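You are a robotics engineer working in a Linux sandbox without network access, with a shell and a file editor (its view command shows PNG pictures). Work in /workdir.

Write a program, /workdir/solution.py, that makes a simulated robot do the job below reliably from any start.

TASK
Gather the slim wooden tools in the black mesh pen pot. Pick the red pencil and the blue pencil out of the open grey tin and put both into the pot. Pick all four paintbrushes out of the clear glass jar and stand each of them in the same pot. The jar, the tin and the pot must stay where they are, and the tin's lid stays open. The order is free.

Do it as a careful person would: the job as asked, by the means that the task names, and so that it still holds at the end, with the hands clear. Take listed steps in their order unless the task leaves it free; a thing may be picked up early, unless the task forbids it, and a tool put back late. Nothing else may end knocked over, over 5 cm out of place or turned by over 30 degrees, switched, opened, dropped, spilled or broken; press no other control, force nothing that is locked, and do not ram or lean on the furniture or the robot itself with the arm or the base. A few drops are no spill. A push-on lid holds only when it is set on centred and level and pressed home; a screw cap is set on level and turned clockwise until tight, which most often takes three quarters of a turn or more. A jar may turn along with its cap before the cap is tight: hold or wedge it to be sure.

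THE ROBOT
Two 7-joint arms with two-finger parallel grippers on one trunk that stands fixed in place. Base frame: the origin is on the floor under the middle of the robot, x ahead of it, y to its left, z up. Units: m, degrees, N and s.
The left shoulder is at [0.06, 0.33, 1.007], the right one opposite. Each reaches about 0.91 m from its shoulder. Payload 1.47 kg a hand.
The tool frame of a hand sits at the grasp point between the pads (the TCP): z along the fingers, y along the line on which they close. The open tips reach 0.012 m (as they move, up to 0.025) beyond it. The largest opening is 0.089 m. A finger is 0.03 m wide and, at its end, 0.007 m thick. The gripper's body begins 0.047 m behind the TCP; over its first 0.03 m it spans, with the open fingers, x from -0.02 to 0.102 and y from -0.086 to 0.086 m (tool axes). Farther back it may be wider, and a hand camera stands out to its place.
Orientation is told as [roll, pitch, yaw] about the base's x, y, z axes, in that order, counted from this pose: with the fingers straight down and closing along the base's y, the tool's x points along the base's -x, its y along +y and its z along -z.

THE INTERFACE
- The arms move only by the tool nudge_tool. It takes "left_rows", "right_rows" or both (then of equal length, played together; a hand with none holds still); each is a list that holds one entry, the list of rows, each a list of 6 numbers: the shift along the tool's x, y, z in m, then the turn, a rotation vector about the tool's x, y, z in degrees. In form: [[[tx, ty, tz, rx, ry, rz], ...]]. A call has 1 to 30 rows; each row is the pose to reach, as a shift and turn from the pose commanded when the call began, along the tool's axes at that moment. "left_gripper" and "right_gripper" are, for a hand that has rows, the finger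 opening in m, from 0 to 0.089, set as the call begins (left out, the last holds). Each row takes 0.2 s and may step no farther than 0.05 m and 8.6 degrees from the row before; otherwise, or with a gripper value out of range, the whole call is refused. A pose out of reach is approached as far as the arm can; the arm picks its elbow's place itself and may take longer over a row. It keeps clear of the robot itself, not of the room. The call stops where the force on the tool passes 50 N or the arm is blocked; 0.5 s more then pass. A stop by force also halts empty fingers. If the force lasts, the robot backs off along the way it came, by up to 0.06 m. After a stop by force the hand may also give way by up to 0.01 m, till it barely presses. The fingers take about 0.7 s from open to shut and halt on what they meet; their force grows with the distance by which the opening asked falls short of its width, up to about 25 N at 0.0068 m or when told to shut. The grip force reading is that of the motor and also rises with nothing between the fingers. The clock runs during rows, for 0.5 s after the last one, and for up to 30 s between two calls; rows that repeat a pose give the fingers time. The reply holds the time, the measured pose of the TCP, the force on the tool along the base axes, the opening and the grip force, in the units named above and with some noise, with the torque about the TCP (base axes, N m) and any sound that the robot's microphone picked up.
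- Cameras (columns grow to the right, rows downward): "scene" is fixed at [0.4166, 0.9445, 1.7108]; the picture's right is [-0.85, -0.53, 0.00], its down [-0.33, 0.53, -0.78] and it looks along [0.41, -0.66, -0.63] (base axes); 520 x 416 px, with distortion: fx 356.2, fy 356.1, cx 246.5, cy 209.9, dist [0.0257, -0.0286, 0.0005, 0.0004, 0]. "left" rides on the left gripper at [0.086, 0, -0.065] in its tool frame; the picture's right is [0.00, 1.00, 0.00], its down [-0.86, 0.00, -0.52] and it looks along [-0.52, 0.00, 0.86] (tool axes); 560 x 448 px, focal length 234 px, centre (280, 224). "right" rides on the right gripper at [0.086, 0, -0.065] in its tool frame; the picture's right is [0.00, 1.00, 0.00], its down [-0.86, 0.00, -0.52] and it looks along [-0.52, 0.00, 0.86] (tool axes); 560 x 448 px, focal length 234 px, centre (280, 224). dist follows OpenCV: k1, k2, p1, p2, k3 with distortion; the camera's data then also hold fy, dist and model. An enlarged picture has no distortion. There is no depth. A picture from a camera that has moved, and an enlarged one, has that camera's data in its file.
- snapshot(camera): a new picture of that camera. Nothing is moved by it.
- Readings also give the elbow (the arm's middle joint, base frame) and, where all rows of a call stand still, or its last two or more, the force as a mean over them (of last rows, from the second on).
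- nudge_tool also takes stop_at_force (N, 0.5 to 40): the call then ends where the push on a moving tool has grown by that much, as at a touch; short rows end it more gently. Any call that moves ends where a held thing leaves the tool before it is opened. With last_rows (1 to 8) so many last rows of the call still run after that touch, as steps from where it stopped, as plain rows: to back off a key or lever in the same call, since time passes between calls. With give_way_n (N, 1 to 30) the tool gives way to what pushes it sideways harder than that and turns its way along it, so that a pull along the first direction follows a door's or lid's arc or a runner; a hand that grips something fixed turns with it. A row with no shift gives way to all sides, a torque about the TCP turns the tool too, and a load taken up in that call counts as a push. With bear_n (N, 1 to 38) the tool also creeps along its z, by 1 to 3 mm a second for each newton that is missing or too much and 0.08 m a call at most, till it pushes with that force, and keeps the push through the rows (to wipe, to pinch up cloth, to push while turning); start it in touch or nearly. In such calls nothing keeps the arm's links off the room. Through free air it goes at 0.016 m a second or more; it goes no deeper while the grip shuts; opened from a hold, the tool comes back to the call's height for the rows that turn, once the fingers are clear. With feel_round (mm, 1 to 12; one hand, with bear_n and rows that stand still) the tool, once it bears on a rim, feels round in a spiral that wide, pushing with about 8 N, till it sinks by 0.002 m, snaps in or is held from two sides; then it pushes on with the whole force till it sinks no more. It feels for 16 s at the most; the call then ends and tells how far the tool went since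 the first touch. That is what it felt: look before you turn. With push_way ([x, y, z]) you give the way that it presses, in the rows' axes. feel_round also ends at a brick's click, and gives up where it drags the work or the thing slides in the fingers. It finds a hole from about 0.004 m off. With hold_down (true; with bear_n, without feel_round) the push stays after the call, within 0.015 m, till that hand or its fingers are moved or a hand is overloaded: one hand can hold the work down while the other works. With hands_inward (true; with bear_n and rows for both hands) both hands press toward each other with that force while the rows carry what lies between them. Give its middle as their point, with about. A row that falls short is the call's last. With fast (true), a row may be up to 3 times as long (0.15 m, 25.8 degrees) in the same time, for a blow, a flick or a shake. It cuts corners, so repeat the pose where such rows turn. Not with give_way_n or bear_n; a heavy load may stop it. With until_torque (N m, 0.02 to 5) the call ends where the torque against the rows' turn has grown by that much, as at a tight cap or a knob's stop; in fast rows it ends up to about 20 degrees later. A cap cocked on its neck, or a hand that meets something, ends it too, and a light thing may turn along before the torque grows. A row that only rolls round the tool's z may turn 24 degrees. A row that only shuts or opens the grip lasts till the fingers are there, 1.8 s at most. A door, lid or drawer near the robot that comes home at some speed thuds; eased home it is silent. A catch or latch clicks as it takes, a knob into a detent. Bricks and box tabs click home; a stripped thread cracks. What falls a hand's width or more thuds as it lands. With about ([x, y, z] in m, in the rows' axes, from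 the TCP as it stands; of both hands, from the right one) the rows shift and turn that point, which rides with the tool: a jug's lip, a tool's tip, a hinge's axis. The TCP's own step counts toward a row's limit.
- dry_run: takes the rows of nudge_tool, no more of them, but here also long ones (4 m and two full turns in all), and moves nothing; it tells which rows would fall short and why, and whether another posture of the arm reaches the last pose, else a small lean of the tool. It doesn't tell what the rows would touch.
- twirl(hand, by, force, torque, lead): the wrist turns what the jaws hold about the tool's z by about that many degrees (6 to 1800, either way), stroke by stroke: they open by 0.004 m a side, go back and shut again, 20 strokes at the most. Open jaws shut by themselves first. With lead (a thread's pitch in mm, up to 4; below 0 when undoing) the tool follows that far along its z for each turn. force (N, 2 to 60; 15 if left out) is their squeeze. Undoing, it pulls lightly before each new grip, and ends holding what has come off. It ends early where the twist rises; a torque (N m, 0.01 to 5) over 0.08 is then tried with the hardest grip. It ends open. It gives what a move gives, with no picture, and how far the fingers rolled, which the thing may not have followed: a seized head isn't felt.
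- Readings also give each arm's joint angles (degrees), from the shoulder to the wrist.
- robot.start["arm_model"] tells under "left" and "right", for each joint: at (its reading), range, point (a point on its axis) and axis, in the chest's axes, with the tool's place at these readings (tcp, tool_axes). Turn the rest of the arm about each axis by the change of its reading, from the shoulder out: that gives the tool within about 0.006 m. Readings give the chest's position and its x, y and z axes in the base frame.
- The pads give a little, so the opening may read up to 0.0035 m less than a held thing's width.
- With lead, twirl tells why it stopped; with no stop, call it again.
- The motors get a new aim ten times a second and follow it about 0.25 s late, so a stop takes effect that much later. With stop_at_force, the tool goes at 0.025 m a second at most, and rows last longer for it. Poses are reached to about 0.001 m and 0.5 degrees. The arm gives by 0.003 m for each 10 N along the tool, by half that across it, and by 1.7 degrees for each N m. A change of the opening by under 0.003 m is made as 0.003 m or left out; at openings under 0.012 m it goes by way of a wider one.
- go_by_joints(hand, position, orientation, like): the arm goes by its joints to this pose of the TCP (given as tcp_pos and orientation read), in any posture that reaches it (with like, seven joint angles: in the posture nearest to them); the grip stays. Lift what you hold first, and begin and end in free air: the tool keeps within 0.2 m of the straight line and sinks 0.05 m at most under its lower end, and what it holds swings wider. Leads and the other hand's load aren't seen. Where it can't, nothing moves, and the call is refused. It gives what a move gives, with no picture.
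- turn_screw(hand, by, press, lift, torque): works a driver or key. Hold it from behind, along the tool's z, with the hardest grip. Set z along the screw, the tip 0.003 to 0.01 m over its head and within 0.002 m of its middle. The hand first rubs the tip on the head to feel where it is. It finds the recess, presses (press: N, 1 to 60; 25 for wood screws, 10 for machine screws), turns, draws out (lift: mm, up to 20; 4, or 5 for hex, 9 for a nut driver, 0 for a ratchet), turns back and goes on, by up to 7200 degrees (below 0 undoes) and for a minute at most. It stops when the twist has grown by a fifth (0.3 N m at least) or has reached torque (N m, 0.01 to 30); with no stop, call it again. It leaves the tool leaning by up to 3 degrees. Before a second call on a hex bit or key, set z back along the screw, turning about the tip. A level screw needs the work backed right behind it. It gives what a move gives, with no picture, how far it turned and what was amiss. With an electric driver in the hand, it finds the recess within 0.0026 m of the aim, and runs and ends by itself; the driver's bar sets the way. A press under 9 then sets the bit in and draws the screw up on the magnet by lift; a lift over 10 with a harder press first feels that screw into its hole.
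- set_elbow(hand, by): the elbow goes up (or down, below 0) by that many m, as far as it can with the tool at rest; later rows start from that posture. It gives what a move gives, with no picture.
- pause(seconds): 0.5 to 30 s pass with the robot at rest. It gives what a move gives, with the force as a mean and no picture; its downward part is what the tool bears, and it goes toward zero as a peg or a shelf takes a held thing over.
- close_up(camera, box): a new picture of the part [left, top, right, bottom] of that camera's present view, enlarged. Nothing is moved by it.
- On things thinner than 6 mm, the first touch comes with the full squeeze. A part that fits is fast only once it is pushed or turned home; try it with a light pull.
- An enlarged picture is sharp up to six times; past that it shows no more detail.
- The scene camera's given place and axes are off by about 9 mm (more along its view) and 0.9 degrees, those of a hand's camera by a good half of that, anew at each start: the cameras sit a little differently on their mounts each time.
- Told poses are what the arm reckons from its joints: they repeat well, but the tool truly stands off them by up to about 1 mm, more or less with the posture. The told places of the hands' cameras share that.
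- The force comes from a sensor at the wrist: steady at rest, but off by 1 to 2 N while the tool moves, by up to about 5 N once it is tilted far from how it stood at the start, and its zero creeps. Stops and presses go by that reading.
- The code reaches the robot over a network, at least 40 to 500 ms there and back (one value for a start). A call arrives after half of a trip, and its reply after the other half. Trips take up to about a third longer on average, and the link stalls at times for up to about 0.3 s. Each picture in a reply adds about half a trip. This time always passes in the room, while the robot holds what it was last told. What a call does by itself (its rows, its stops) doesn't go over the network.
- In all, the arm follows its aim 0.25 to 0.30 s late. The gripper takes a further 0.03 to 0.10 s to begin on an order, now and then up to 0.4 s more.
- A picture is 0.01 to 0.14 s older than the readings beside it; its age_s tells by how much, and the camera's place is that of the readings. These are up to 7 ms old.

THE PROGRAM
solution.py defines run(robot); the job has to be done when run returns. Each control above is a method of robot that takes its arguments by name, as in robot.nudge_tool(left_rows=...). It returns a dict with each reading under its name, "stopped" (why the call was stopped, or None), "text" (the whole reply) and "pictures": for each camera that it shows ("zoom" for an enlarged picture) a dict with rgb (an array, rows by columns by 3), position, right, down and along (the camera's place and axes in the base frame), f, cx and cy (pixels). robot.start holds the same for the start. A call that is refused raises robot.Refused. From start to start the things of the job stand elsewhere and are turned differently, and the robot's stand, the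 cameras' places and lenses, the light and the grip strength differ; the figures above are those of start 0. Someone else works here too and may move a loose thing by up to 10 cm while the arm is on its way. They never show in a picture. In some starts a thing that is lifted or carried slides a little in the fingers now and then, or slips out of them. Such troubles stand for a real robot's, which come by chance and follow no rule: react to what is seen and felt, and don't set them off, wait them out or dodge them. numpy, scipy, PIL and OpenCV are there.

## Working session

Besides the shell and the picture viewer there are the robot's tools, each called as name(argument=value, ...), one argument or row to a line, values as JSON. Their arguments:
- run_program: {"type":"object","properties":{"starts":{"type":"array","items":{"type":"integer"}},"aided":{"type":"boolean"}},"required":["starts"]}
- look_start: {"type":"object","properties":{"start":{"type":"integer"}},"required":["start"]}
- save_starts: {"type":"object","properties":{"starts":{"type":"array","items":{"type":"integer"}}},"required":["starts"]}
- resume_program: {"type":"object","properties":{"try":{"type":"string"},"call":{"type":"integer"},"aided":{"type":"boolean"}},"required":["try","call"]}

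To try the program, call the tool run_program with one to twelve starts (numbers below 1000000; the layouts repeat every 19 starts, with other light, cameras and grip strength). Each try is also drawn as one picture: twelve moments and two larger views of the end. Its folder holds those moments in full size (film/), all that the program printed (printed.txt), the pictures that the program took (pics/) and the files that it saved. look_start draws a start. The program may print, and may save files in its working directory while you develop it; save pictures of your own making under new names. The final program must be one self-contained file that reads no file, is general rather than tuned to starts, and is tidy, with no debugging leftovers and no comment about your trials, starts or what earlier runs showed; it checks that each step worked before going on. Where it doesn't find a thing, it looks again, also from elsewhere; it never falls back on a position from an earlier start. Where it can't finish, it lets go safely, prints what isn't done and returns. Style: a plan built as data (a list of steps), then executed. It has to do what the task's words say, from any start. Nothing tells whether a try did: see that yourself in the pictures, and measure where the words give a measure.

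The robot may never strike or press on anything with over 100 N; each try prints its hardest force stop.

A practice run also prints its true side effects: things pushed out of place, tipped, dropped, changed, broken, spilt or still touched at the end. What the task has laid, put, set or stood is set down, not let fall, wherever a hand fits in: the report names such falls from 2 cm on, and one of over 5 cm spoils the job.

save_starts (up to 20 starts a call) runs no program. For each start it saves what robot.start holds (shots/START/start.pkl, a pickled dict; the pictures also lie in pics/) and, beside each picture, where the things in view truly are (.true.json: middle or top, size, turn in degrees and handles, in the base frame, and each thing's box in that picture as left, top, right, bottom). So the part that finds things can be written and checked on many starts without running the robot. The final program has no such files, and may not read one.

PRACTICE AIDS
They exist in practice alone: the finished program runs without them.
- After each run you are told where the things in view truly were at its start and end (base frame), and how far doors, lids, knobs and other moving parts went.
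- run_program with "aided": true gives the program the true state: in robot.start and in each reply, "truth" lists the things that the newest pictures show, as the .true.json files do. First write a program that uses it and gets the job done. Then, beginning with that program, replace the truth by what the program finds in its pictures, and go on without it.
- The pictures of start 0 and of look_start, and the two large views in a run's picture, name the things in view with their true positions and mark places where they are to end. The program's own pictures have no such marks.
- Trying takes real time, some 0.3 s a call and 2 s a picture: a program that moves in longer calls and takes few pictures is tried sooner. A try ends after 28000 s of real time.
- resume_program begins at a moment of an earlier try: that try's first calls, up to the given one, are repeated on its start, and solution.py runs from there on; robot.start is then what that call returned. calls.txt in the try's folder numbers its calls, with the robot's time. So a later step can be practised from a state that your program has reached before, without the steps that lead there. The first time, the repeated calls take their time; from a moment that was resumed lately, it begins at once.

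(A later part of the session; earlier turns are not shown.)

```bash
cd /workdir && cat src/30_hand.py
```

```text
# ---------------------------------------------------------------- moving a hand

MARGIN = 0.02
LEADS = [(0.0, 0.0), (0.03, 0.0), (0.07, 0.0), (0.03, 0.06), (0.11, 0.0), (0.07, 0.11),   # up, back
         (0.13, 0.06), (0.17, 0.0), (0.0, 0.16), (0.16, 0.14), (0.22, 0.05), (0.24, 0.15)]
UPRIGHT, UNWOUND = np.radians([[-15, 0, 0, 78, 0, 80, 0], [-15, 10, 0, 68, 0, 80, 0]])   # joint angles
WOUND_UP = np.radians(95)
FELL_SHORT = "fell short"
ARM_RAISES = (8, 14, 20)   # an arm that is stretched out can still turn up about its shoulder


class Trouble(Exception):
    """A step did not go as planned."""


class Hand:
    """One arm with its gripper and its camera."""

    def __init__(self, robot, name):
        self.robot, self.name, self.other = robot, name, None
        self.side = 1 if name == "left" else -1
        self.kinematics = Kinematics(robot.start, name)
        self.held = None       # the stick in the fingers, in the tool frame
        self.way_back = None   # while the hand is in among the things, the pose in which it is clear of them
        self.read(robot.start)
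        self.aim = self.pose
        first = robot.start["pictures"][name]
        self.mount = np.linalg.inv(self.pose) @ camera_pose(first)
        self.lens = first["f"], first["cx"], first["cy"], first["rgb"].shape[1], first["rgb"].shape[0]
        self.mount_error, self.cast = np.eye(4), np.zeros(3, np.float32)

    def read(self, reply):
        axes = Rotation.from_euler("xyz", reply[f"{self.name}_orientation"], degrees=True).as_matrix()
        self.pose = pose(reply[f"{self.name}_tcp_pos"], axes @ FINGERS_DOWN)
        self.joints = np.radians(reply[f"{self.name}_joint angles"])
        self.posture = self.kinematics.plain(self.joints)
        self.opening = reply[f"{self.name}_finger_gap"]

    def shape(self):
        """The gripper and what it holds, as balls in the tool frame."""
        return np.vstack([hand_balls(self.opening)] + ([self.held.balls()] if self.held else []))

    def body(self):
        """Arm, gripper and load where they are now."""
        return np.vstack([placed([self.pose], self.shape())[0], arm_balls(self.kinematics, self.posture[None])[0]])

    def play(self, path, opening=None, **options):
        """Goes through the poses, one to a row; returns why it was stopped, if it was."""
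        if opening is not None:
            options[f"{self.name}_gripper"] = float(opening)
        for first in range(0, len(path), 20):
            part = path[first:first + 20]
            options[f"{self.name}_rows"] = [[step_between(self.aim, T).tolist() for T in part]]
            reply = self.robot.nudge_tool(**options)
            options.pop(f"{self.name}_gripper", None)
            self.read(reply)
            log("play", self, reply, part[-1])
            miss = step_between(part[-1], self.pose)
            if reply["stopped"] or length(miss[:3]) > 0.005 or length(miss[3:]) > 3:
                self.aim = self.pose
                return reply["stopped"] or FELL_SHORT
            self.aim = stepped(part[-1], 0.3 * miss)
        return None

    def set_opening(self, opening):
        self.play([self.aim] * 5, opening)

    def room_from_other(self, poses, postures):
        """Free distance to the other arm at each pose."""
        shape, other = self.shape(), self.other.body()
        own = np.concatenate([placed(poses, shape[(shape[:, 3] > 0.006) | (np.arange(len(shape)) % 4 == 0)]),
                              arm_balls(self.kinematics, postures)], 1)
        other = other[(other[:, 3] > 0.015) | (np.arange(len(other)) % 6 == 0)]
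        return (length(own[:, :, None, :3] - other[:, :3]) - own[:, :, None, 3] - other[:, 3]).min((1, 2))

    def room(self, world, poses, postures):
        """Free distance around hand, load and arm at each pose."""
        hand, arm = placed(poses, self.shape()), arm_balls(self.kinematics, postures)
        return np.minimum(world.room(hand), world.room(arm[:, 7:]))

    def can_go(self, reach, goal):
        """Whether the arm gets from a planned pose to the goal in a straight line."""
        return self.kinematics.follow(reach.posture, straight([reach.pose, goal])) is not None

    def leads(self, world, open_air, start, posture):
        """Straight ways from a pose up and back into the open air: (poses, postures), the shortest first."""
        shoulder = self.kinematics.shoulder
        home = unit((shoulder - start[:3, 3]) * [1, 1, 0])
        needed = min(self.room(world, [start], posture[None])[0] - 0.003, MARGIN)
        ends = [shifted(start, up * UP + back * home) for up, back in LEADS]
        ends += [pose(shoulder, turn(np.cross(UP, home), angle)) @ shifted(start, -shoulder) for angle in ARM_RAISES]
        for end in ends:
            path = straight([start, end])
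            if open_air.room(placed(path[-1:], self.shape()))[0] >= MARGIN:
                postures = self.kinematics.follow(posture, path)
                if postures is not None and self.room(world, path, postures).min() >= needed:
                    yield path, postures

    def route(self, world, goal, posture):
        """A clear path to the goal, or None. Where it can, it crosses above anything that may have been moved."""
        apart = min(self.room_from_other([self.aim], self.posture[None])[0] - 0.006, MARGIN)
        for above in (POT_HEIGHT + 0.005 if self.held else TALLEST - MARGIN, 0.0):
            open_air = replace(world, table=world.table + above)
            outs, ins = (list(self.leads(world, open_air, *end)) for end in ((self.aim, self.posture), (goal, posture)))
            for i, j in sorted(itertools.product(range(len(outs)), range(len(ins))), key=sum):
                (rise, rising), (sink, sinking) = outs[i], ins[j]
                swinging = line(rising[-1], sinking[-1], 0.05)
                swing = list(self.kinematics.forward(swinging)[0])
                path, postures = rise + swing + sink[::-1], np.vstack([rising, swinging, sinking[::-1]])
                if (self.room(open_air, swing, swinging).min() >= MARGIN
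                        and self.room_from_other(path[::2], postures[::2]).min() >= apart):
                    return paced([self.aim] + path + [goal], *((0.02, 6.0) if self.held else (0.04, 8.0)))
        return None

    def low_route(self, world, goal, posture):
        """A path that takes the load straight to the goal and no higher than need be, or None."""
        swinging = line(self.posture, posture, 0.04)
        poses = self.kinematics.forward(swinging)[0]
        middles = (poses @ np.r_[self.held.middle, 1])[:, :3]
        track = np.linspace(middles[0], middles[-1], len(poses)) * [1, 1, 0]
        poses[:, :3, 3] += track - middles
        open_air, shapes = replace(world, table=world.table + POT_HEIGHT - 0.01), placed(poses, self.shape())
        heights = world.table + np.arange(0.45, 0.1, -0.01)
        clear = np.cumprod([open_air.room(shapes + [0, 0, height, 0]) >= MARGIN for height in heights[1:]], 0)
        least = heights[clear.sum(0)]
        least[[0, -1]] = np.maximum(least[[0, -1]], middles[[0, -1], 2])
        way = np.linspace(0, length(track[-1] - track[0]) + 0.03 * length(posture - self.posture), len(poses))
        poses[:, 2, 3] += (least - np.abs(way[:, None] - way)).max(1)   # it climbs and sinks on slopes of one in one
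        path = [self.aim] + straight([self.aim, poses[0]]) + list(poses[1:]) + straight([poses[-1], goal])
        seeds = swinging[length(np.array(path)[:, None, :3, :3].reshape(-1, 1, 9) - poses[:, :3, :3].reshape(-1, 9)).argmin(1)]
        postures, reached = self.kinematics.solve(np.array(path), seeds, 12)
        room, apart = self.room(world, path, postures), self.room_from_other(path[::2], postures[::2])
        if (reached.all() and postures[:, 5].min() > 0.15 and apart.min() >= min(apart[0] - 0.006, MARGIN)
                and room.min() >= min(room[0], room[-1], MARGIN) - 0.004):
            return paced(path, 0.02, 6.0)
        return None

    def raise_elbow(self):
        """The elbow sags as the arm moves; the plans count on its being up."""
        (easy,), _ = self.kinematics.postures([self.pose])
        wanted, now = self.kinematics.forward(np.array([easy, self.posture]))[1][:, 3, 2]
        if wanted - now > 0.015:
            reply = self.robot.set_elbow(hand=self.name, by=float(wanted - now))
            self.read(reply)
            log("play", self, reply, self.aim)

    def unwind(self, world):
        """Turns the shoulder back into the middle of its range; with the upper arm upright, that barely moves the hand."""
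        upright, goal = self.kinematics.forward(np.array([UPRIGHT, UNWOUND]))[0]
        path = self.route(world, upright, UPRIGHT)
        if path and not self.play(path + [upright]):
            self.raise_elbow()
            angles = Rotation.from_matrix(goal[:3, :3] @ FINGERS_DOWN).as_euler("xyz", degrees=True)
            reply = self.robot.go_by_joints(hand=self.name, position=goal[:3, 3].tolist(), orientation=angles.tolist(),
                                            like=np.degrees(UNWOUND).tolist())
            self.read(reply)
            log("unwound", self, reply, goal)
            self.aim = self.pose

    def try_travel(self, world, goal, may_unwind=True):
        """Goes to the goal if there is a clear way; tells whether it got there."""
        self.raise_elbow()
        (posture,), (strain,) = self.kinematics.postures([goal])
        path = np.isfinite(strain) and (self.held and self.low_route(world, goal, posture) or self.route(world, goal, posture))
        if not path:
            return False
        stopped = self.play(path + [goal])
        if stopped not in (None, FELL_SHORT):
            raise Trouble(f"the {self.name} hand was stopped on its way")
        self.raise_elbow()
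        if may_unwind and not self.held and abs(self.joints[0]) > WOUND_UP:   # the elbow went round the shoulder, not over it
            self.unwind(world)
            return self.try_travel(world, goal, False)
        return not stopped

    def travel(self, world, goal):
        if not self.try_travel(world, goal):
            log("noroute", self, world, goal)
            raise Trouble(f"there is no clear way for the {self.name} hand")

    def go_straight(self, goal, shift=0.02, **options):
        stopped = self.play(straight([self.aim, goal], shift) + [goal], **options)
        if stopped:
            raise Trouble(f"the {self.name} hand was stopped on its way")

    def touch(self, goal):
        """Feels its way toward the goal and stays where it first meets something; tells whether it did."""
        stopped = self.play(straight([self.aim, goal], 0.0007), stop_at_force=3)
        self.aim = self.pose
        return bool(stopped)

    def back_out(self):
        goal, self.way_back = self.way_back, None
        if goal is not None:
            self.play(straight([self.aim, goal], 0.015), stop_at_force=10)

    @property
    def camera(self):
        return self.pose @ self.mount @ self.mount_error

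    def faces(self, target):
        """Whether the target is well inside the camera's view."""
        return angle_between(target - self.camera[:3, 3], self.camera[:3, 2]) < 35

    def camera_at(self, target, azimuth, elevation, distance, spin):
        """The tool pose from which the camera sees the target clear of the fingers."""
        sight = level(azimuth) * np.cos(np.radians(elevation)) - UP * np.sin(np.radians(elevation))
        axes = pointing(target, azimuth, 90 - elevation, spin)[:3, :3] @ turn([0, 1, 0], 18)
        return pose(target - distance * sight - axes @ self.mount[:3, 3], axes)

    def go_and_see(self, world, target, azimuth, elevation, distance):
        """Takes the camera as near to this view of the target as it can; tells whether it did."""
        changes = list(itertools.product((0, -15, 15, -30, 30), (0, 12, 24), (0, 0.06), range(-135, 181, 45)))
        goals = np.array([self.camera_at(target, azimuth + a, elevation + e, distance + d, spin)
                          for a, e, d, spin in changes])
        postures, strain = self.kinematics.postures(goals)
        apart = self.room_from_other(goals, postures)
        cost = strain + np.abs(changes)[:, :3] @ [0.1, 0.1, 15] + 0.3 * length(postures - self.posture) + 40 * lack(apart, 0.1)
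        cost[np.minimum(self.room(world, goals, postures), apart) < 0.03] = np.inf
        return any(self.try_travel(world, goals[i]) for i in np.argsort(cost)[:12] if np.isfinite(cost[i]))

    def picture(self, points=None):
        """A new picture, enlarged to the part that shows the points if any are given."""
        if points is None:
            return Picture(self.robot.snapshot(camera=self.name)["pictures"][self.name], self, 0.4)
        f, cx, cy, width, height = self.lens
        seen = carry(np.linalg.inv(self.camera), points)
        pixels = f * seen[:, :2] / np.maximum(seen[:, 2:], 0.01) + [cx, cy]
        size = np.array([width, height])
        half = size / 2 * np.clip(1.1 * (np.ptp(pixels, axis=0) / size).max(), 0.2, 1)
        centre = np.clip((pixels.min(0) + pixels.max(0)) / 2, half, size - half)
        box = np.r_[centre - half, centre + half].round().tolist()
        enlarged = self.robot.close_up(camera=self.name, box=box)["pictures"]["zoom"]
        return Picture(enlarged, self, max(seen[:, 2].mean(), 0.1))


def paced(path, shift, angle):
    """The path in evenly spread rows no longer than this, without its first pose."""
    steps = [step_between(A, B) for A, B in zip(path, path[1:])]
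    marks = np.cumsum([0] + [max(length(s[:3]) / shift, length(s[3:]) / angle, 1e-6) for s in steps])
    rows = []
    for mark in np.linspace(0, marks[-1], int(np.ceil(marks[-1])) + 1)[1:]:
        i = min(np.searchsorted(marks, mark), len(steps)) - 1
        rows.append(stepped(path[i], steps[i] * (mark - marks[i]) / (marks[i + 1] - marks[i])))
    return rows
```

```bash
cd /workdir && cat src/70_job.py
```

```text
# ---------------------------------------------------------------- the job

HIGHEST_TABLE = 0.82
SURVEY = [(0.52, 0.20, 0, 0, 150), (0.60, 0.16, 0, 0, 90), (0.62, 0.24, 0, 25, 0),   # x, y, heading, tilt, spin
          (0.58, 0.20, 0, 0, -90), (0.50, 0.27, -80, 40, 0)]
RIM_CLEAR_ENOUGH, TIN_CLEAR_ENOUGH = 0.2, 0.5
LIES_FLAT = 0.6   # a pencil that fits the tin's floor worse than this leans on something
ELSEWHERE = np.array([[0.03, 0.0, 0], [0.03, -0.24, 0], [0.22, -0.10, 0], [0.03, -0.52, 0], [0.22, -0.38, 0], [0.08, 0.22, 0]])
AWKWARD = 10   # the cost of a grasp from which on more room is made for it first
TRIES = 16


def outline(base, radius, height):
    return np.vstack([ring(base, radius / 2, 8), ring(base + UP * height, radius, 8)])


def sorts(*kinds):
    return [(kind, colour) for kind in kinds for colour in kind.colours]


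class Job:
    """The robot's two hands and what it knows of the table."""

    def __init__(self, robot):
        self.hands = left, right = Hand(robot, "left"), Hand(robot, "right")
        left.other, right.other = right, left
        self.world = World(table=HIGHEST_TABLE)
        self.surveyed = False
        self.lost = []        # tools that are not accounted for, where they last were
        self.setbacks = 0     # in the present step
        self.tried = []       # the grasp poses of the present step
        self.failed_placings = 0   # with the present grip

    # ---- looking

    def nearer_hand(self, point):
        return min(self.hands, key=lambda hand: length(hand.kinematics.shoulder - point))

    def park(self, hand):
        goal = pointing([0.42, 0.45 * hand.side, 1.17], -60 * hand.side, 15)
        if length(goal[:3, 3] - hand.pose[:3, 3]) > 0.01:
            hand.travel(self.world, goal)

    def bring(self, hand, goal, *onward):
        """Takes a hand to the goal, and the other one away if it is in the way there or of the poses after it."""
        poses = [goal, *onward]
        crowded = hand.room_from_other(poses, hand.kinematics.postures(poses)[0]).min() < MARGIN
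        if crowded or not hand.try_travel(self.world, goal):
            self.park(hand.other)
            hand.travel(self.world, goal)

    def post(self, hand):
        """Has a hand watch the pot from the side, out of the other hand's way."""
        target = self.world.pot + UP * 0.15
        azimuth, sight = azimuth_of(target - lookout(hand, self.world)), target - hand.camera[:3, 3]
        if hand.held or hand.faces(target) and 0.36 < length(sight) < 0.5 and angle_between(sight * [1, 1, 0], level(azimuth)) < 18:
            return
        if not hand.other.held:
            self.park(hand.other)
        if not hand.go_and_see(self.world, target, azimuth, 32, 0.40):
            raise Trouble(f"the {hand.name} hand finds no place to watch the pot from")

    def look(self, hand, target, points, elevation, sides):
        """Enlarged pictures of the points from several sides, and from other sides after each setback."""
        self.post(hand.other)
        bearing, pictures = azimuth_of(target - hand.kinematics.shoulder) + (0, 20, -20)[self.setbacks % 3], []
        for side in sides:
            if hand.go_and_see(self.world, target, bearing - side * hand.side, elevation, 0.32):
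                pictures.append(hand.picture(points))
        if len(pictures) < 2:
            raise Trouble(f"the {hand.name} hand finds no places to look from")
        return pictures + ([hand.other.picture(points)] if hand.other.faces(target) else [])

    def unexplained(self, pictures):
        """The pictures less what the tin hides and what the known tools account for."""
        log("looked", pictures)
        return [behind_tin(p.apart_from(*self.world.sticks), self.world.tin) for p in pictures]

    def not_there(self, name):
        self.surveyed = False
        return Trouble(f"the {name} is not where it was")

    def look_into(self, hand, name, score, radius):
        """Finds the pot or the jar anew: its base, and the pictures of it."""
        base = getattr(self.world, name)
        for _ in range(2):
            pictures = self.look(hand, base + UP * 0.14, outline(base, radius, TALLEST - 0.02), 45, (60, 15, -30))
            found, clarity = find_vessel(pictures, score, self.world.table, around(base, 0.11), 0.003)
            log("vessel", score, found, clarity)
            if clarity < RIM_CLEAR_ENOUGH:
                raise self.not_there(name)
            base, moved = found, length(found - base)
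            if moved < 0.035:
                break
        return base, pictures

    def look_at_pot(self, hand):
        base, pictures = self.look_into(hand, "pot", pot_score, 0.10)
        self.world = replace(self.world.without(*self.world.potted), pot=base)
        found = find_sticks(self.unexplained(pictures), column(base, 0.11, 0.03, 0.22), sorts(PENCIL, BRUSH), base[2])
        log("sticks", "pot", found)
        self.world = self.world.plus(*filter(self.world.in_pot, found))

    def look_at_jar(self):
        base, pictures = self.look_into(self.nearer_hand(self.world.jar), "jar", jar_score, 0.08)
        self.world = replace(self.world.without(*filter(self.world.in_jar, self.world.sticks)), jar=base)
        found = find_sticks(self.unexplained(pictures), column(base, 0.065, 0.02, 0.24), sorts(BRUSH), base[2])
        log("sticks", "jar", found)
        self.world = self.world.plus(*filter(self.world.in_jar, found))

    def look_at_tin(self):
        world, centre = self.world, self.world.tin[:3, 3]
        pictures = self.look(self.nearer_hand(centre), centre, outline(centre, 0.15, 0.06), 66, (65, -65))
        tin, clarity = refine_tin(pictures, world.tin, 0.009)
        log("vessel", refine_tin, tin[:3, 3], clarity)
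        if clarity < TIN_CLEAR_ENOUGH:
            raise self.not_there("tin")
        self.world = replace(world.without(*filter(world.in_tin, world.sticks)), tin=tin)
        floor = plan_grid(world.floor(centre) + PENCIL.radius, 0.001, around(centre, 0.11)).reshape(-1, 3)
        found = find_sticks(self.unexplained(pictures), floor, sorts(PENCIL), world.table, UP)
        log("sticks", "tin", found)
        self.world = self.world.plus(*[s for s in found if self.world.in_tin(s) and s.score > LIES_FLAT])

    def look_around(self, points, wanted):
        """Looks for loose tools that lie or lean anywhere among these points."""
        base = np.r_[points.mean(0)[:2], self.world.table]
        pictures = self.look(self.nearer_hand(base), base, points, 62, (60, 0, -60))
        space = column(base, length((points - base)[:, :2]).max(), 0.004, 0.14, 0.0025)
        found = find_sticks(self.unexplained(pictures), space, wanted, base[2])
        log("sticks", "around", found)
        return [s for s in found if not self.world.in_pot(s)]

    def search(self, kind, colours, place):
        """Looks for a stray tool around a place: from afar for any painted shaft, then from close by for the tool."""
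        shafts = [(PENCIL, colour) for colour in dict.fromkeys(colours)]
        for shaft in self.look_around(ring(np.r_[place[:2], self.world.table], 0.24, 8), shafts):
            for stick in self.look_around(shaft.at(np.array([-0.07, 0.24])), [(kind, shaft.colour)]):
                self.world = self.world.plus(stick)
                return

    def survey(self):
        """Finds the table and the three vessels, and what is in the jar and the pot."""
        pictures, elsewhere = [], 0.03 * (self.setbacks % 3)
        for hand in self.hands:
            self.park(hand.other)
            for x, y, heading, tilt, spin in SURVEY:
                spot = [x - elsewhere, (y + elsewhere) * hand.side, 1.16 + elsewhere]
                hand.travel(self.world, pointing(spot, heading * hand.side, tilt, spin * hand.side))
                pictures.append(hand.picture())
        table = calibrate(self.hands, pictures)
        for hand in self.hands:
            hand.cast = colour_cast([p for p in pictures if p.hand is hand], table)
        pot, pot_clarity = find_vessel(pictures, pot_score, table, BENCH, 0.005)
        jar, jar_clarity = find_bunch(pictures, table)
        tin, tin_clarity = find_tin(pictures, table)
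        log("survey", table, pot, pot_clarity, jar, jar_clarity, tin, tin_clarity)
        if pot_clarity < 0.1 or jar_clarity < 0.03 or tin_clarity < 0.25:
            raise Trouble("the pot, the jar and the tin are not all seen")
        self.world, self.surveyed = World(table, pot, jar, tin), True
        self.look_at_jar()
        self.look_at_pot(self.nearer_hand(pot))

    # ---- taking a tool

    def aim_at(self, grasp):
        """Makes sure by the hand's own picture that the stick has not been moved; returns the grasp, corrected."""
        world, hand, stick, sideways = self.world, grasp.hand, grasp.stick, grasp.pose[:3, 1]
        pictures = [behind_tin(hand.picture(stick.at(line(0, stick.kind.length, 0.05))), world.tin)]
        seen = align_stick(pictures, stick, 0.002, np.cross(sideways, stick.axis))
        grip = (grasp.pose[:3, 3] - stick.foot) @ stick.axis
        off = (seen.at(grip) - stick.at(grip)) @ sideways
        log("aim", seen, off, 0)
        if seen.score > 0.3 and abs(off) < 0.005:
            return replace(grasp, pose=shifted(grasp.pose, off * sideways))
        if world.in_jar(stick):   # seen from its end a brush shows poorly, but the jar's rim then shows well
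            base, clarity = find_vessel(pictures, jar_score, world.table, around(world.jar, 0.03), 0.002)
            log("vessel", jar_score, base, clarity)
            if clarity > RIM_CLEAR_ENOUGH and length(base - world.jar) < 0.006:
                return grasp
        raise Trouble(f"the {stick.name} has been moved")

    def roll(self, stick):
        """Rolls a lying stick away from what hems it in, if there is a way; tells whether there was."""
        rolling = best_rolling(self.hands, self.world, stick)
        if rolling is None:
            return False
        reach, stroke = rolling
        log("raking", reach)
        hand = reach.hand
        self.park(hand.other)
        hand.travel(self.world, reach.back(APPROACH))
        hand.way_back = hand.aim
        hand.set_opening(0.0)
        hand.go_straight(reach.back(0.006), 0.01, stop_at_force=6)
        log("stroke", mm(stroke))
        if hand.touch(reach.back(-0.004)):
            down = (-UP @ hand.aim[:3, :3]).tolist()
            hand.play(straight([hand.aim, shifted(hand.aim, stroke)], 0.001), bear_n=2.0, push_way=down)
            hand.aim = hand.pose
        hand.way_back = shifted(hand.aim, -APPROACH * hand.aim[:3, 2])
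        hand.back_out()
        return True

    def make_room(self, sticks, urgent):
        """Moves one of these sticks to where it is easier to take, if there is a way; tells whether there was."""
        if any(self.roll(stick) for stick in sticks):
            return True
        grasp = any_grasp(self.hands, self.world, sticks, self.tried) if urgent else None
        if grasp:
            self.take(grasp)
            self.lay_down(grasp.hand)
        return grasp is not None

    def take(self, grasp):
        """Grips a stick and draws it clear."""
        log("grasp", grasp)
        hand, stick, lift = grasp.hand, grasp.stick, way_out(self.world, grasp.stick)
        self.tried.append(grasp.pose)
        self.post(hand.other)
        self.bring(hand, grasp.back(grasp.approach), grasp.pose, shifted(grasp.pose, lift))
        self.aim_at(grasp)
        hand.way_back = hand.aim
        hand.go_straight(grasp.back(NEAR), opening=WIDE)
        grasp = self.aim_at(grasp)
        if lowest_point(grasp.pose[None])[0] < self.world.floor(grasp.pose[:3, 3]) + 0.001:
            hand.go_straight(grasp.back(0.005), 0.01, stop_at_force=6)
            hand.touch(grasp.back(-0.005))
            hand.play([shifted(hand.aim, -0.0005 * UP)] * 2)
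        else:
            hand.go_straight(grasp.pose, 0.01, stop_at_force=6)
        hand.set_opening(0.0)
        if not 1.1 * stick.kind.radius < hand.opening < 2.6 * stick.kind.radius:
            if hand.opening > EMPTY:
                hand.set_opening(max(WIDE, hand.opening + 0.006))
            raise Trouble(f"the fingers did not close on the {stick.name} alone")
        hand.held, self.world, self.failed_placings = grasp.held, self.world.without(stick), 0
        hand.way_back = shifted(hand.aim, lift)
        hand.go_straight(hand.way_back, 0.015)
        hand.way_back = None

    # ---- standing it in the pot

    def check_load(self, hand, slide):
        """Measures where the pot stands and how the held stick lies in the fingers."""
        world, load = self.world, hand.held.moved(hand.pose)
        points = np.vstack([outline(world.pot, 0.07, POT_HEIGHT), ring(load.top, 0.03, 4), ring(load.foot, 0.05, 4)])
        pictures = [behind_tin(eye.picture(points), world.tin) for eye in (hand.other, hand)]
        base, clarity = find_vessel(pictures, pot_score, world.table, around(world.pot, 0.11), 0.003)
        world = world.with_pot_at(base)
        held = fit_in_hand(pictures[0], hand, slide, world.sticks)
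        log("load", hand, held, base, clarity)
        if clarity < RIM_CLEAR_ENOUGH / 2 or held.score < CLEAR_ENOUGH:
            raise Trouble("the pot and the held tool are not both seen")
        self.world, hand.held = world, held

    def place(self, hand):
        """Lowers the held stick into the pot until it stands there, and lets go."""
        places = slots(self.world, hand.held)[6 * self.failed_placings:]
        planned = next(placings(hand, self.world, hand.held, places), None)
        if planned is None:
            raise Trouble(f"there is no way to stand the {hand.held.name} in the pot")
        log("placing", planned)
        pot = self.world.pot
        self.bring(hand, planned.over_rim(HOVER), planned.pose, planned.back(RETREAT))
        self.post(hand.other)
        hand.way_back = hand.aim
        for slide, lower_to in ((0.05, lambda reach: reach.over_rim(0.012)), (0.015, lambda reach: reach.pose)):
            self.check_load(hand, slide)
            if length(self.world.pot - pot) > 0.012 or length(hand.held.foot - planned.held.foot) > 0.025:
                raise Trouble("the pot or the held tool has moved")
            goal = lower_to(planned.corrected(hand.held, self.world.pot - pot))
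            hand.play(straight([hand.aim, goal], 0.01) + [goal], stop_at_force=4)
            if hand.opening < EMPTY:
                raise Trouble(f"the {hand.held.name} slipped out")
        self.check_load(hand, 0.0)
        stick = hand.held.moved(hand.pose)
        if not self.world.in_pot(stick) or stick.foot[2] > self.world.table + POT_FLOOR + 0.018:
            raise Trouble(f"the {stick.name} did not go down into the pot")
        before = len(self.world.potted)
        self.let_go(hand)
        self.look_at_pot(hand)
        if len(self.world.potted) > before:
            self.lost.pop(0)

    def lose(self, hand):
        """Notes where a stick left a hand."""
        self.lost, hand.held = [hand.held.moved(hand.pose)] + self.lost, None

    def let_go(self, hand):
        """Opens the fingers and draws them straight back."""
        self.lose(hand)
        hand.way_back = shifted(hand.aim, -RETREAT * hand.aim[:3, 2])
        hand.set_opening(LOOSE)
        hand.back_out()

    def lay_down(self, hand):
        """Lays the held stick on the free table, from where it can be taken anew; failing that, on what is under it."""
        self.park(hand.other)
        reached = (goal for goal in layings(hand, self.world)[:5] if hand.try_travel(self.world, shifted(goal, 0.05 * UP)))
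        goal = next(reached, shifted(hand.aim, (self.world.table - hand.aim[2, 3]) * UP))
        hand.play(straight([hand.aim, goal], 0.005), stop_at_force=4)
        self.let_go(hand)

    # ---- the steps

    def take_stock(self, kind, expected):
        """Finds anew the tools of the kind that are not in the pot; this many are expected."""
        strays = list(filter(self.world.astray, self.world.outside(kind)))
        self.world, self.lost = self.world.without(*strays), strays + self.lost
        self.look_at_tin() if kind is PENCIL else self.look_at_jar()
        for stick in self.lost[:3]:
            if stick.kind is kind and len(self.world.outside(kind)) < expected:
                self.search(kind, [stick.colour], stick.middle)
        if self.world.missing(kind) and not self.world.outside(kind):
            home = self.world.tin[:3, 3] if kind is PENCIL else self.world.jar
            self.search(kind, kind.colours, home + ELSEWHERE[self.setbacks % len(ELSEWHERE)] * [1, np.sign(home[1]), 1])
        if not self.world.missing(kind):
            self.lost = [stick for stick in self.lost if stick.kind is not kind]

    def fetch(self, sticks):
        """Takes the handiest of these sticks; returns the hand."""
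        if not sticks:
            raise Trouble("it is not seen")
        grasp = best_grasp(self.hands, self.world, sticks, self.tried)
        if (grasp is None or grasp.cost > AWKWARD) and self.make_room(sticks, grasp is None) or grasp is None:
            raise Trouble(f"there is no room to take the {sticks[0].name}")
        self.take(grasp)
        return grasp.hand

    def gathered(self, kind, count):
        potted = sum(s.kind is kind for s in self.world.potted)
        return potted >= count and len(self.world.outside(kind)) <= kind.count - count

    def gather(self, kind, count):
        """Sees to it that this many tools of the kind stand in the pot."""
        hand = next((hand for hand in self.hands if hand.held), None)
        if hand and (self.failed_placings >= 3 or not self.surveyed):
            self.lay_down(hand)
            hand = None
        if not self.surveyed:
            self.survey()
        elif self.setbacks:
            self.look_at_pot(hand.other if hand else self.nearer_hand(self.world.pot))
        if not hand:
            self.take_stock(kind, kind.count - count + 1)
        if hand or not self.gathered(kind, count):
            self.place(hand or self.fetch(self.world.outside(kind)))
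        if not self.gathered(kind, count):
            raise Trouble("it is not seen standing in the pot")

    def recover(self):
        """After a setback, brings the hands out into free air; a tool that is still held stays held."""
        self.setbacks += 1
        for hand in self.hands:
            if hand.held and hand.opening < EMPTY:
                self.lose(hand)
            self.failed_placings += bool(hand.held)
            hand.back_out()

    def withdraw(self):
        """Leaves both hands empty and clear of the things."""
        for hand in self.hands:
            if hand.held:
                self.lay_down(hand)
        for hand in self.hands[::(-1) ** self.setbacks]:
            self.park(hand)


PLAN = [
    ("find the pot, the jar and the tin", Job.survey, ()),
    *[(f"put pencil {n} of 2 into the pot", Job.gather, (PENCIL, n)) for n in (1, 2)],
    *[(f"stand paintbrush {n} of 4 in the pot", Job.gather, (BRUSH, n)) for n in (1, 2, 3, 4)],
    ("take the hands away", Job.withdraw, ()),
]


def run(robot):
    job = Job(robot)
    for title, action, arguments in PLAN:
        log("step", title, job)
        job.setbacks, job.tried = 0, []
        while job.setbacks < TRIES:
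            try:
                action(job, *arguments)
                break
            except (Trouble, robot.Refused, ValueError) as trouble:
                log("TROUBLE", trouble)
                reason = str(trouble)
                job.recover()
        else:
            print(f"Not done: {title}: {reason}")
```

```bash
cd /workdir && cat src/60_choose.py; cat dev/mkplans.py; cat dev/sl.sh; cat dev/ed.py
```

```text
# ---------------------------------------------------------------- choosing how to take a tool and how to stand it in the pot

FINGER_THICKNESS = 0.007
PAD_WIDTH, PAD_SHORT = 0.032, 0.001       # the pads end this far short of the tips
WIDE, SHUT, LOOSE = 0.015, 0.008, 0.022   # finger openings: round a tool, on it, and to let it go
EMPTY = 0.002                             # shut fingers that read less than this hold nothing
APPROACH, NEAR, RETREAT, HOVER = 0.13, 0.05, 0.09, 0.05


@dataclass(frozen=True, eq=False)
class Reach:
    """A pose for a hand, with the stick as it then is in the room and in the tool frame."""
    hand: Hand
    pose: np.ndarray
    posture: np.ndarray
    stick: Stick
    held: Stick
    cost: float

    def back(self, distance):
        """The pose this far back along the fingers."""
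        return shifted(self.pose, -distance * self.pose[:3, 2])

    @cached_property
    def approach(self):
        """How far back along the fingers the arm gets, up to the distance from which it likes to go in."""
        return next((d for d in (APPROACH, 0.09, NEAR) if self.hand.can_go(self, self.back(d))), 0.0)

    def corrected(self, held, shift):
        """The same for a stick that lies otherwise in the hand and a place that has shifted."""
        T = shifted(self.pose, shift) @ hold_frame(self.held) @ np.linalg.inv(hold_frame(held))
        return replace(self, pose=T, stick=held.moved(T), held=held)

    def over_rim(self, height):
        """The pose drawn out of the pot until the stick's foot is this high over the rim."""
        return shifted(self.pose, way_up(self.stick) * (POT_HEIGHT - POT_FLOOR + height))


def way_up(stick):
    """The way up from a place in the pot, per unit of height; it is steep, so that the foot passes the mouth's middle."""
    way = stick.axis + 1.4 * UP
    return way / way[2]


def hold_frame(held):
    return frame(held.foot, [0, 1, 0], held.axis)


def all_round(stick, held, step):
    """The tool poses, all round the stick's axis, in which it lies in the hand as `held` does."""
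    rolls = np.array([pose(0 * UP, turn(UP, roll)) for roll in range(0, 360, step)])
    return frame(stick.foot, across(stick.axis)[0], stick.axis) @ rolls @ np.linalg.inv(hold_frame(held))


def swept(shape, way, distances):
    """The balls of a shape at each of these distances along a way."""
    return np.vstack([shape + np.r_[distance * way, 0] for distance in distances])


def crowding(world, shapes, give):
    """What it costs to take up this room. Vessels are kept clear of; loose tools may yield by `give`."""
    vessels = replace(world, sticks=()).room(shapes, table=False)
    tools = World(sticks=world.sticks).room(shapes, table=False)
    cost = 300 * lack(vessels, 0.008) + 300 * lack(tools, 0.004) + 500 * lack(tools, 0.0)
    return np.where((vessels > 0.002) & (tools > -give), cost, np.inf)


def pinching(world, poses):
    """What it costs that other things come near the space between the open pads, where they would be gripped too."""
    between = balls(lattice([-0.01, 0.01], [0.0], fingertip(SHUT) - np.array([0.007, 0.02, 0.035])), WIDE / 2)
    costs = np.where(replace(world, sticks=()).room(placed(poses, between), table=False) > 0, 0.0, np.inf)
    if not world.sticks:
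        return costs
    others = placed(np.linalg.inv(poses), np.vstack([stick.balls() for stick in world.sticks]))[..., :3]
    gap = box_distance(others - UP * (fingertip(SHUT) - 0.035), [PAD_WIDTH / 2, WIDE / 2, 0.035]).min(1)
    return costs + np.where(gap > 0.0015, 1500 * lack(gap, 0.007), np.inf)


def easiest(hand, world, poses, costs, count):
    """Of the cheapest poses, those that the arm reaches: (cost, index, posture), the best first."""
    facing = poses[:, :3, 2] @ unit((poses[0, :3, 3] - hand.kinematics.shoulder) * [1, 1, 0] - 0.4 * UP)
    chosen = np.argsort(costs - 2 * facing)[:count]
    postures, strain = hand.kinematics.postures(poses[chosen])
    arm = world.room(arm_balls(hand.kinematics, postures)[:, 7:])
    total = costs[chosen] + strain + np.where(arm > 0.01, 50 * lack(arm, 0.04), np.inf)
    return [(total[i], chosen[i], postures[i]) for i in np.argsort(total) if np.isfinite(total[i])]


def holds(stick, grip, bites):
    """Ways for a stick to lie between the pads, with the tips this far past its axis: (held stick, cost)."""
    for slant, bite, way in itertools.product((-12, 0, 12, 24, 36), bites, (1, -1)):
        sin, cos = np.sin(np.radians(slant)), np.cos(np.radians(slant))
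        axis = np.array([way * cos, 0, -sin])
        depth = fingertip(SHUT) - (bite - PAD_WIDTH / 2 * abs(sin)) / cos
        contact = (bite - PAD_SHORT) / max(abs(sin) * cos, 0.01)
        cost = 400 * lack(contact, 0.022) + 250 * lack(bite, 0.012) + 25 * abs(grip - stick.kind.grips[0]) + (way < 0)
        yield replace(stick, foot=depth * UP - grip * axis, axis=axis), cost


def lowest_point(poses):
    """The height of the lowest part of an open hand at each pose."""
    outer = WIDE / 2 + FINGER_THICKNESS
    tips = balls(lattice([-PAD_WIDTH / 2, PAD_WIDTH / 2], [-outer, outer], [fingertip(WIDE)]), 0.0)
    return (placed(poses, np.vstack([tips, hand_balls(WIDE)])) @ [0, 0, 1, -1]).min(1)


def way_out(world, stick):
    """The shift that takes a stick clear of everything around it."""
    standing = world.in_jar(stick) or world.in_pot(stick)
    way = stick.axis * np.sign(stick.axis[2]) if standing else UP
    distances = np.arange(0.05, 0.27 if standing else 0.13, 0.01)
    room = world.without(stick).room(placed([pose(d * way, np.eye(3)) for d in distances], stick.balls()))
    tight = room[:-1] < min(MARGIN, room.max())
    return way * distances[np.flatnonzero(np.r_[True, tight])[-1]]


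def grasp_poses(world, stick, grip):
    """Poses in which the open fingers are round a stick this far from its foot: (pose, held stick, cost)."""
    spot, open_hand = stick.at(grip), swept(hand_balls(WIDE), -UP, (0, 0.035))
    around, flat = world.without(stick).near(spot, 0.22), world.is_low(spot)
    for held, cost in holds(stick, grip, [stick.kind.radius] if flat else [0.005, 0.007, 0.010, 0.014]):
        poses = all_round(stick, held, 2 if flat else 6)
        height = lowest_point(poses) - world.floor(spot)
        fits = (poses[:, 2, 2] < 0.1) & (height > 0.002)
        if flat:
            fits = (poses[:, 2, 2] < 0) & (np.abs(poses[:, 2, 1]) < 0.16)
            poses[:, 2, 3] -= height
        if fits.any():
            poses = poses[fits]
            costs = (cost + flat * 25 * np.abs(poses[:, 2, 1]) + pinching(around, poses)
                     + crowding(around, placed(poses, open_hand), -0.002 if flat else 0.004))
            yield from ((T, held, c) for T, c in zip(poses, costs) if np.isfinite(c))


def grasps(hands, world, stick, grips):
    """Ways to take a stick at these distances from its foot, the best first."""
    options = [option for grip in grips for option in grasp_poses(world, stick, grip)]
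    if not options:
        return []
    poses, helds, costs = zip(*options)
    found = [Reach(hand, poses[i], posture, stick, helds[i], cost + 3 * lack(hand.side * stick.foot[1], 0.1))
             for hand in hands
             for cost, i, posture in easiest(hand, world, np.array(poses), np.array(costs), 250)]
    return sorted(found, key=lambda reach: reach.cost)


def into_the_open(world, stick):
    """The sideways shift that takes a lying stick to where the hand has more room for it."""
    def gain(way):
        shifts = np.outer(np.arange(0.0, 0.065, 0.002), way)
        spots = balls(stick.middle + shifts, 0.0)[:, None]
        vessels, tools = replace(world, sticks=()), World(sticks=world.without(stick).sticks)
        room = np.minimum(np.minimum(vessels.room(spots, table=False), 3 * tools.room(spots, table=False)), 0.06)
        return shifts[np.cumprod(np.diff(room) > 0.0005).sum()]
    side = unit(np.cross(stick.axis, UP))
    return max(gain(side), gain(-side), key=length)


def rolling_poses(stick, way):
    """Poses with shut fingertips on a lying stick: (pose, how far it rolls this way under them, cost)."""
    corners = lattice([-PAD_WIDTH / 2, PAD_WIDTH / 2], [-FINGER_THICKNESS, FINGER_THICKNESS], [fingertip(0.0)])
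    radius, closings = stick.kind.radius, (way, -way, stick.axis, -stick.axis)
    for lean, aside, closing in itertools.product(range(0, 40, 4), (0.0, -0.2, 0.2, -0.4, 0.4), closings):
        sin, cos = np.sin(np.radians(lean)), np.cos(np.radians(lean))
        T = frame(0 * UP, closing, aside * stick.axis - cos * UP - sin * way)
        tips = carry(T, corners.reshape(4, 3))
        low, rear, span = tips[:, 2].min(), (tips @ way).min(), np.ptp(tips @ way)
        along = tips[tips[:, 2] < low + 0.001].mean(0) @ stick.axis
        for overlap in np.arange(0.002, span - 0.004, 0.0015):
            rise = (radius - sin * (span - overlap)) / cos   # of the tips' lowest edge over the stick's axis
            roll = min(overlap + radius * sin, (rise + radius - 0.001) / max(sin, 0.01))
            if roll > 0.002:
                shift = stick.middle + (rise - low) * UP - (rear + overlap) * way - along * stick.axis
                yield shifted(T, shift), roll, 0.15 * lean + 6 * abs(aside)


def best_rolling(hands, world, stick):
    """How to roll a lying stick into the open: (reach, stroke), or None. It goes half as far as the hand."""
    shift = into_the_open(world, stick)
    if not world.is_low(stick.middle) or length(shift) < 0.008:
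        return None
    way, around = unit(shift), world.without(stick).near(stick.middle, 0.25)
    if around.tin is not None:   # the stick shows better than the wall where the wall cannot be
        around = replace(around, tin=shifted(around.tin, -way * lack(World(tin=around.tin).room(stick.balls(), False), 0)))
    shape = hand_balls(0.0)
    shape[shape[:, 2] > fingertip(0.0) - 0.012, 3] -= 0.002   # the very tips may touch a wall
    poses, rolls, costs = (np.array(column) for column in zip(*rolling_poses(stick, way)))
    strokes = np.outer(2 * np.minimum(rolls, length(shift)), way)
    free = [around.room(placed(poses, shape) + part * balls(strokes, 0.0)[:, None], False) > 0.002 for part in (0.25, 0.5, 0.75, 1)]
    strokes *= np.cumprod(free, 0).mean(0)[:, None]
    alone = World(sticks=around.sticks).room(placed(poses, hand_balls(0.0)), False) > 0.0015
    costs += crowding(around, placed(poses, swept(shape, -UP, (0, 0.03))), 0.0)
    costs += np.where(alone & free[0], 400 * lack(length(strokes), 0.045), np.inf)
    found = [(Reach(hand, poses[i], posture, stick, None, cost), strokes[i])
             for hand in hands for cost, i, posture in easiest(hand, world, poses, costs, 150)]
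    found.sort(key=lambda pair: pair[0].cost)
    return next(((reach, stroke) for reach, stroke in found if reach.approach == APPROACH), None)


def slots(world, stick):
    """The best places for a stick in the pot, leaning so that it has little left to settle: (stick, cost)."""
    feet = world.pot + UP * (POT_FLOOR + 0.003) + np.vstack([ring(0 * UP, 0.026, 16), ring(0 * UP, 0.013, 8)])
    mouths = world.pot + UP * POT_HEIGHT + ring(0 * UP, 0.025, 24)
    places = [replace(stick, foot=foot, axis=unit(mouth - foot)) for foot in feet for mouth in mouths
              if length((mouth - foot)[:2]) > 0.022]
    shapes = np.array([swept(s.balls(), way_up(s), np.arange(0.0, 0.13, 0.02)) for s in places])
    axes = np.array([s.axis for s in places])
    away = unit(axes[:, :2]) @ unit(world.pot[:2])
    footroom = World(sticks=world.sticks).room(shapes[:, ::len(stick.balls())], table=False)
    costs = (25 * (axes[:, 2] - axes[:, 2].min()) + 1.5 * (1 - away) + 150 * lack(footroom, 0.012)
             + crowding(replace(world, pot=None), shapes, 0.008))
    return [(places[i], costs[i]) for i in np.argsort(costs)[:70] if np.isfinite(costs[i])]


def placings(hand, world, held, places):
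    """Ways for a hand to stand the stick that it holds in one of these places, the best first."""
    leaving, coming = swept(hand_balls(LOOSE), -UP, (0, 0.035)), hand_balls(SHUT)
    around = world.near(world.pot + UP * 0.15, 0.22)
    eye = lookout(hand.other, world)
    sight = level(azimuth_of(world.pot - eye))
    options = []
    for place, cost in places:
        poses = all_round(place, held, 15)
        poses = poses[(poses[:, 2, 2] < 0.0) & (np.abs(poses[:, :3, 1] @ sight) > 0.45)]
        if len(poses):
            shapes = np.hstack([placed(poses, leaving)] + [placed(poses, coming) + np.r_[h * way_up(place), 0] for h in (0.025, 0.05)])
            costs = (cost + crowding(around, shapes, 0.002) + 3 * lack(np.abs(poses[:, :3, 1] @ sight), 0.75)
                     + 3 * hidden(place.at(np.arange(0.0, 0.11, 0.02)), eye, placed(poses, coming[coming[:, 3] > 0.008])))
            options += [(T, place, c) for T, c in zip(poses, costs) if np.isfinite(c)]
    if not options:
        return
    poses, sticks, costs = zip(*options)
    for cost, i, posture in easiest(hand, world, np.array(poses), np.array(costs), 200)[:40]:
        reach = Reach(hand, poses[i], posture, sticks[i], held, cost)
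        if hand.can_go(reach, reach.over_rim(HOVER)) and hand.can_go(reach, reach.back(RETREAT)):
            yield reach


def layings(hand, world):
    """Poses in which a hand lays the stick that it holds on the free table between jar and tin, the best first."""
    way = unit(world.tin[:3, 3] - world.jar)
    spots = [spot + aside * np.cross(way, UP) for spot in line(world.jar, world.tin[:3, 3], 0.04) for aside in (-0.05, 0, 0.05)]
    sticks = [replace(hand.held, foot=spot + 0.006 * UP - axis * hand.held.kind.length / 2, axis=axis)
              for spot in spots for axis in (way, -way)]
    poses = np.vstack([all_round(stick, hand.held, 15) for stick in sticks])
    poses = poses[poses[:, 2, 2] < -0.5]
    poses[:, 2, 3] += lack(lowest_point(poses), world.table + 0.002)
    costs = 200 * lack(world.room(placed(poses, hand.shape()), table=False), 0.04) + 10 * np.abs(poses[:, 2, 1])
    return [poses[i] for _, i, _ in easiest(hand, world, poses, costs, 100)]


def lookout(hand, world):
    """From where a hand's camera watches the pot: from its own side of the robot, past the tin's lid and the brushes."""
    screens = replace(world.without(*world.potted), pot=None)
    eyes = world.pot + UP * 0.36 - 0.34 * level(azimuth_of(world.pot) - hand.side * np.array([65, 55, 80, 45, 35]))
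    gaps = [screens.room(balls(line(world.pot + UP * POT_HEIGHT, eye, 0.005), 0.0), table=False) for eye in eyes]
    return eyes[np.minimum(gaps, 0.025).argmax()]


def hidden(points, eye, shapes):
    """The share of the points that each set of balls hides from the eye."""
    offsets = shapes[:, None, :, :3] - points[:, None]
    along = np.einsum("spbi,pi->spb", offsets, unit(eye - points))
    return ((along > 0) & ((offsets ** 2).sum(-1) - along ** 2 < shapes[:, None, :, 3] ** 2)).any(-1).mean(-1)


def ranked(options, tried):
    """The grasps, the best first; poses like those that were tried in vain cost more."""
    def repeats(grasp):
        return sum(length(step_between(T, grasp.pose) / np.repeat([0.01, 20], 3)) < 1 for T in tried)
    return sorted((replace(g, cost=g.cost + 2 * repeats(g)) for g in options), key=lambda g: g.cost)


def can_lift(world, grasp):
    return grasp.approach > 0 and grasp.hand.can_go(grasp, shifted(grasp.pose, way_out(world, grasp.stick)))


def best_grasp(hands, world, sticks, tried):
    """The best way to take one of these sticks that also lets the hand stand it in the pot, or None."""
    places, ends, best = slots(world, sticks[0]), {}, (np.inf, None)
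    for grasp in ranked([g for stick in sticks for g in grasps(hands, world, stick, stick.kind.grips)], tried):
        if len(ends) >= 10 and best[1]:
            break
        key = (grasp.hand, *grasp.held.axis.round(2))
        if key not in ends:
            ends[key] = next((p.cost for p in placings(grasp.hand, world.without(grasp.stick), grasp.held, places)), np.inf)
        if grasp.cost + ends[key] < best[0] and grasp.approach == APPROACH and can_lift(world, grasp):
            best = grasp.cost + ends[key], grasp
    return best[1]


def any_grasp(hands, world, sticks, tried):
    """The best way to take one of these sticks anywhere along its length, or None."""
    options = [g for s in sticks for grip in line(0.015, s.kind.paint[1], 0.015) for g in grasps(hands, world, s, [grip])]
    return next((grasp for grasp in ranked(options, tried) if can_lift(world, grasp)), None)
exec(open('/workdir/dev/t_g.py').read().rsplit("if __name__",1)[0])
from multiprocessing import Pool
def plans(k):
    w=layout(k); hands=mkhands(k); out=[]
    for n in range(6):
        todo=[s for s in w.sticks if not w.in_pot(s)]
        todo=[s for s in todo if s.kind is todo[0].kind][:1 if n<2 else 9]
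        g=best_grasp(hands,w,todo,[])
        if g is None: out.append(None); break
        w2=w.without(g.stick); p=next(placings(g.hand,w2,g.held,slots(w2,g.stick)))
        pl=lambda s:(s.kind.name,s.colour,s.foot,s.axis,s.score)
        out.append(dict(k=k,hand=g.hand.name,gpose=g.pose,gq=g.posture,stick=pl(g.stick),held=pl(g.held),ppose=p.pose,pq=p.posture,place=pl(p.stick),pcost=p.cost,gcost=g.cost,known=[pl(s) for s in w2.sticks],pot=w.pot,jar=w.jar,tin=w.tin))
        s=p.stick; mouth=s.at((POT_HEIGHT-.007)/s.axis[2]); d=unit((s.axis*[1,1,0]))
        w=w2.plus(replace(s,foot=s.foot-.003*UP,axis=unit(mouth+.008*d-s.foot+.003*UP)))
    return out
if __name__=='__main__':
    with Pool(2) as P: A=P.map(plans,list(map(int,sys.argv[1:])) or range(19),1)
    pickle.dump(A,open('/workdir/dev/plans.pkl','wb'))
    for a in A: print(a[0]['k'],' '.join('none' if x is None else '%s%.1f/%.1f'%(x['hand'][0],x['gcost'],x['pcost']) for x in a))
for d in "$@"; do echo "## $d $(tail -1 $d/log.txt)"; grep -E '^==|FORCED|TROUBLE|around|stroke|left the' $d/log.txt | sed -E 's/\(real.*//; s/foot\[[0-9, -]*\] //; s/seen in around/ ar/; s/ +/ /g; s/ lean / l/; s/play.*left the tool.*/REAL SLIP/' | awk '{if($0==p)n++; else {if(n)printf " x%d",n+1; n=0; if(/^==/)printf "\n"; printf " |%s",$0}; p=$0}' | cut -c1-${W:-700}; echo; done
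def sub(f,a,b):
    f='/workdir/src/'+f if not f.startswith('dev') else '/workdir/'+f
    s=open(f).read(); assert s.count(a)==1,(f,s.count(a),a); open(f,'w').write(s.replace(a,b))
```

```bash
cd /workdir && time python3 dev/mkplans.py 12 13 2>&1 | tail -40
```

```text
12 l2.7/3.2 l6.1/3.3 r5.0/4.0 r1.8/4.0 r3.9/5.7 r1.2/5.1
13 l2.6/3.3 l6.0/4.5 r4.8/3.1 r1.8/3.1 r4.1/4.5 r1.2/6.1
real	0m36.171s
user	1m11.608s
sys	0m0.164s
```

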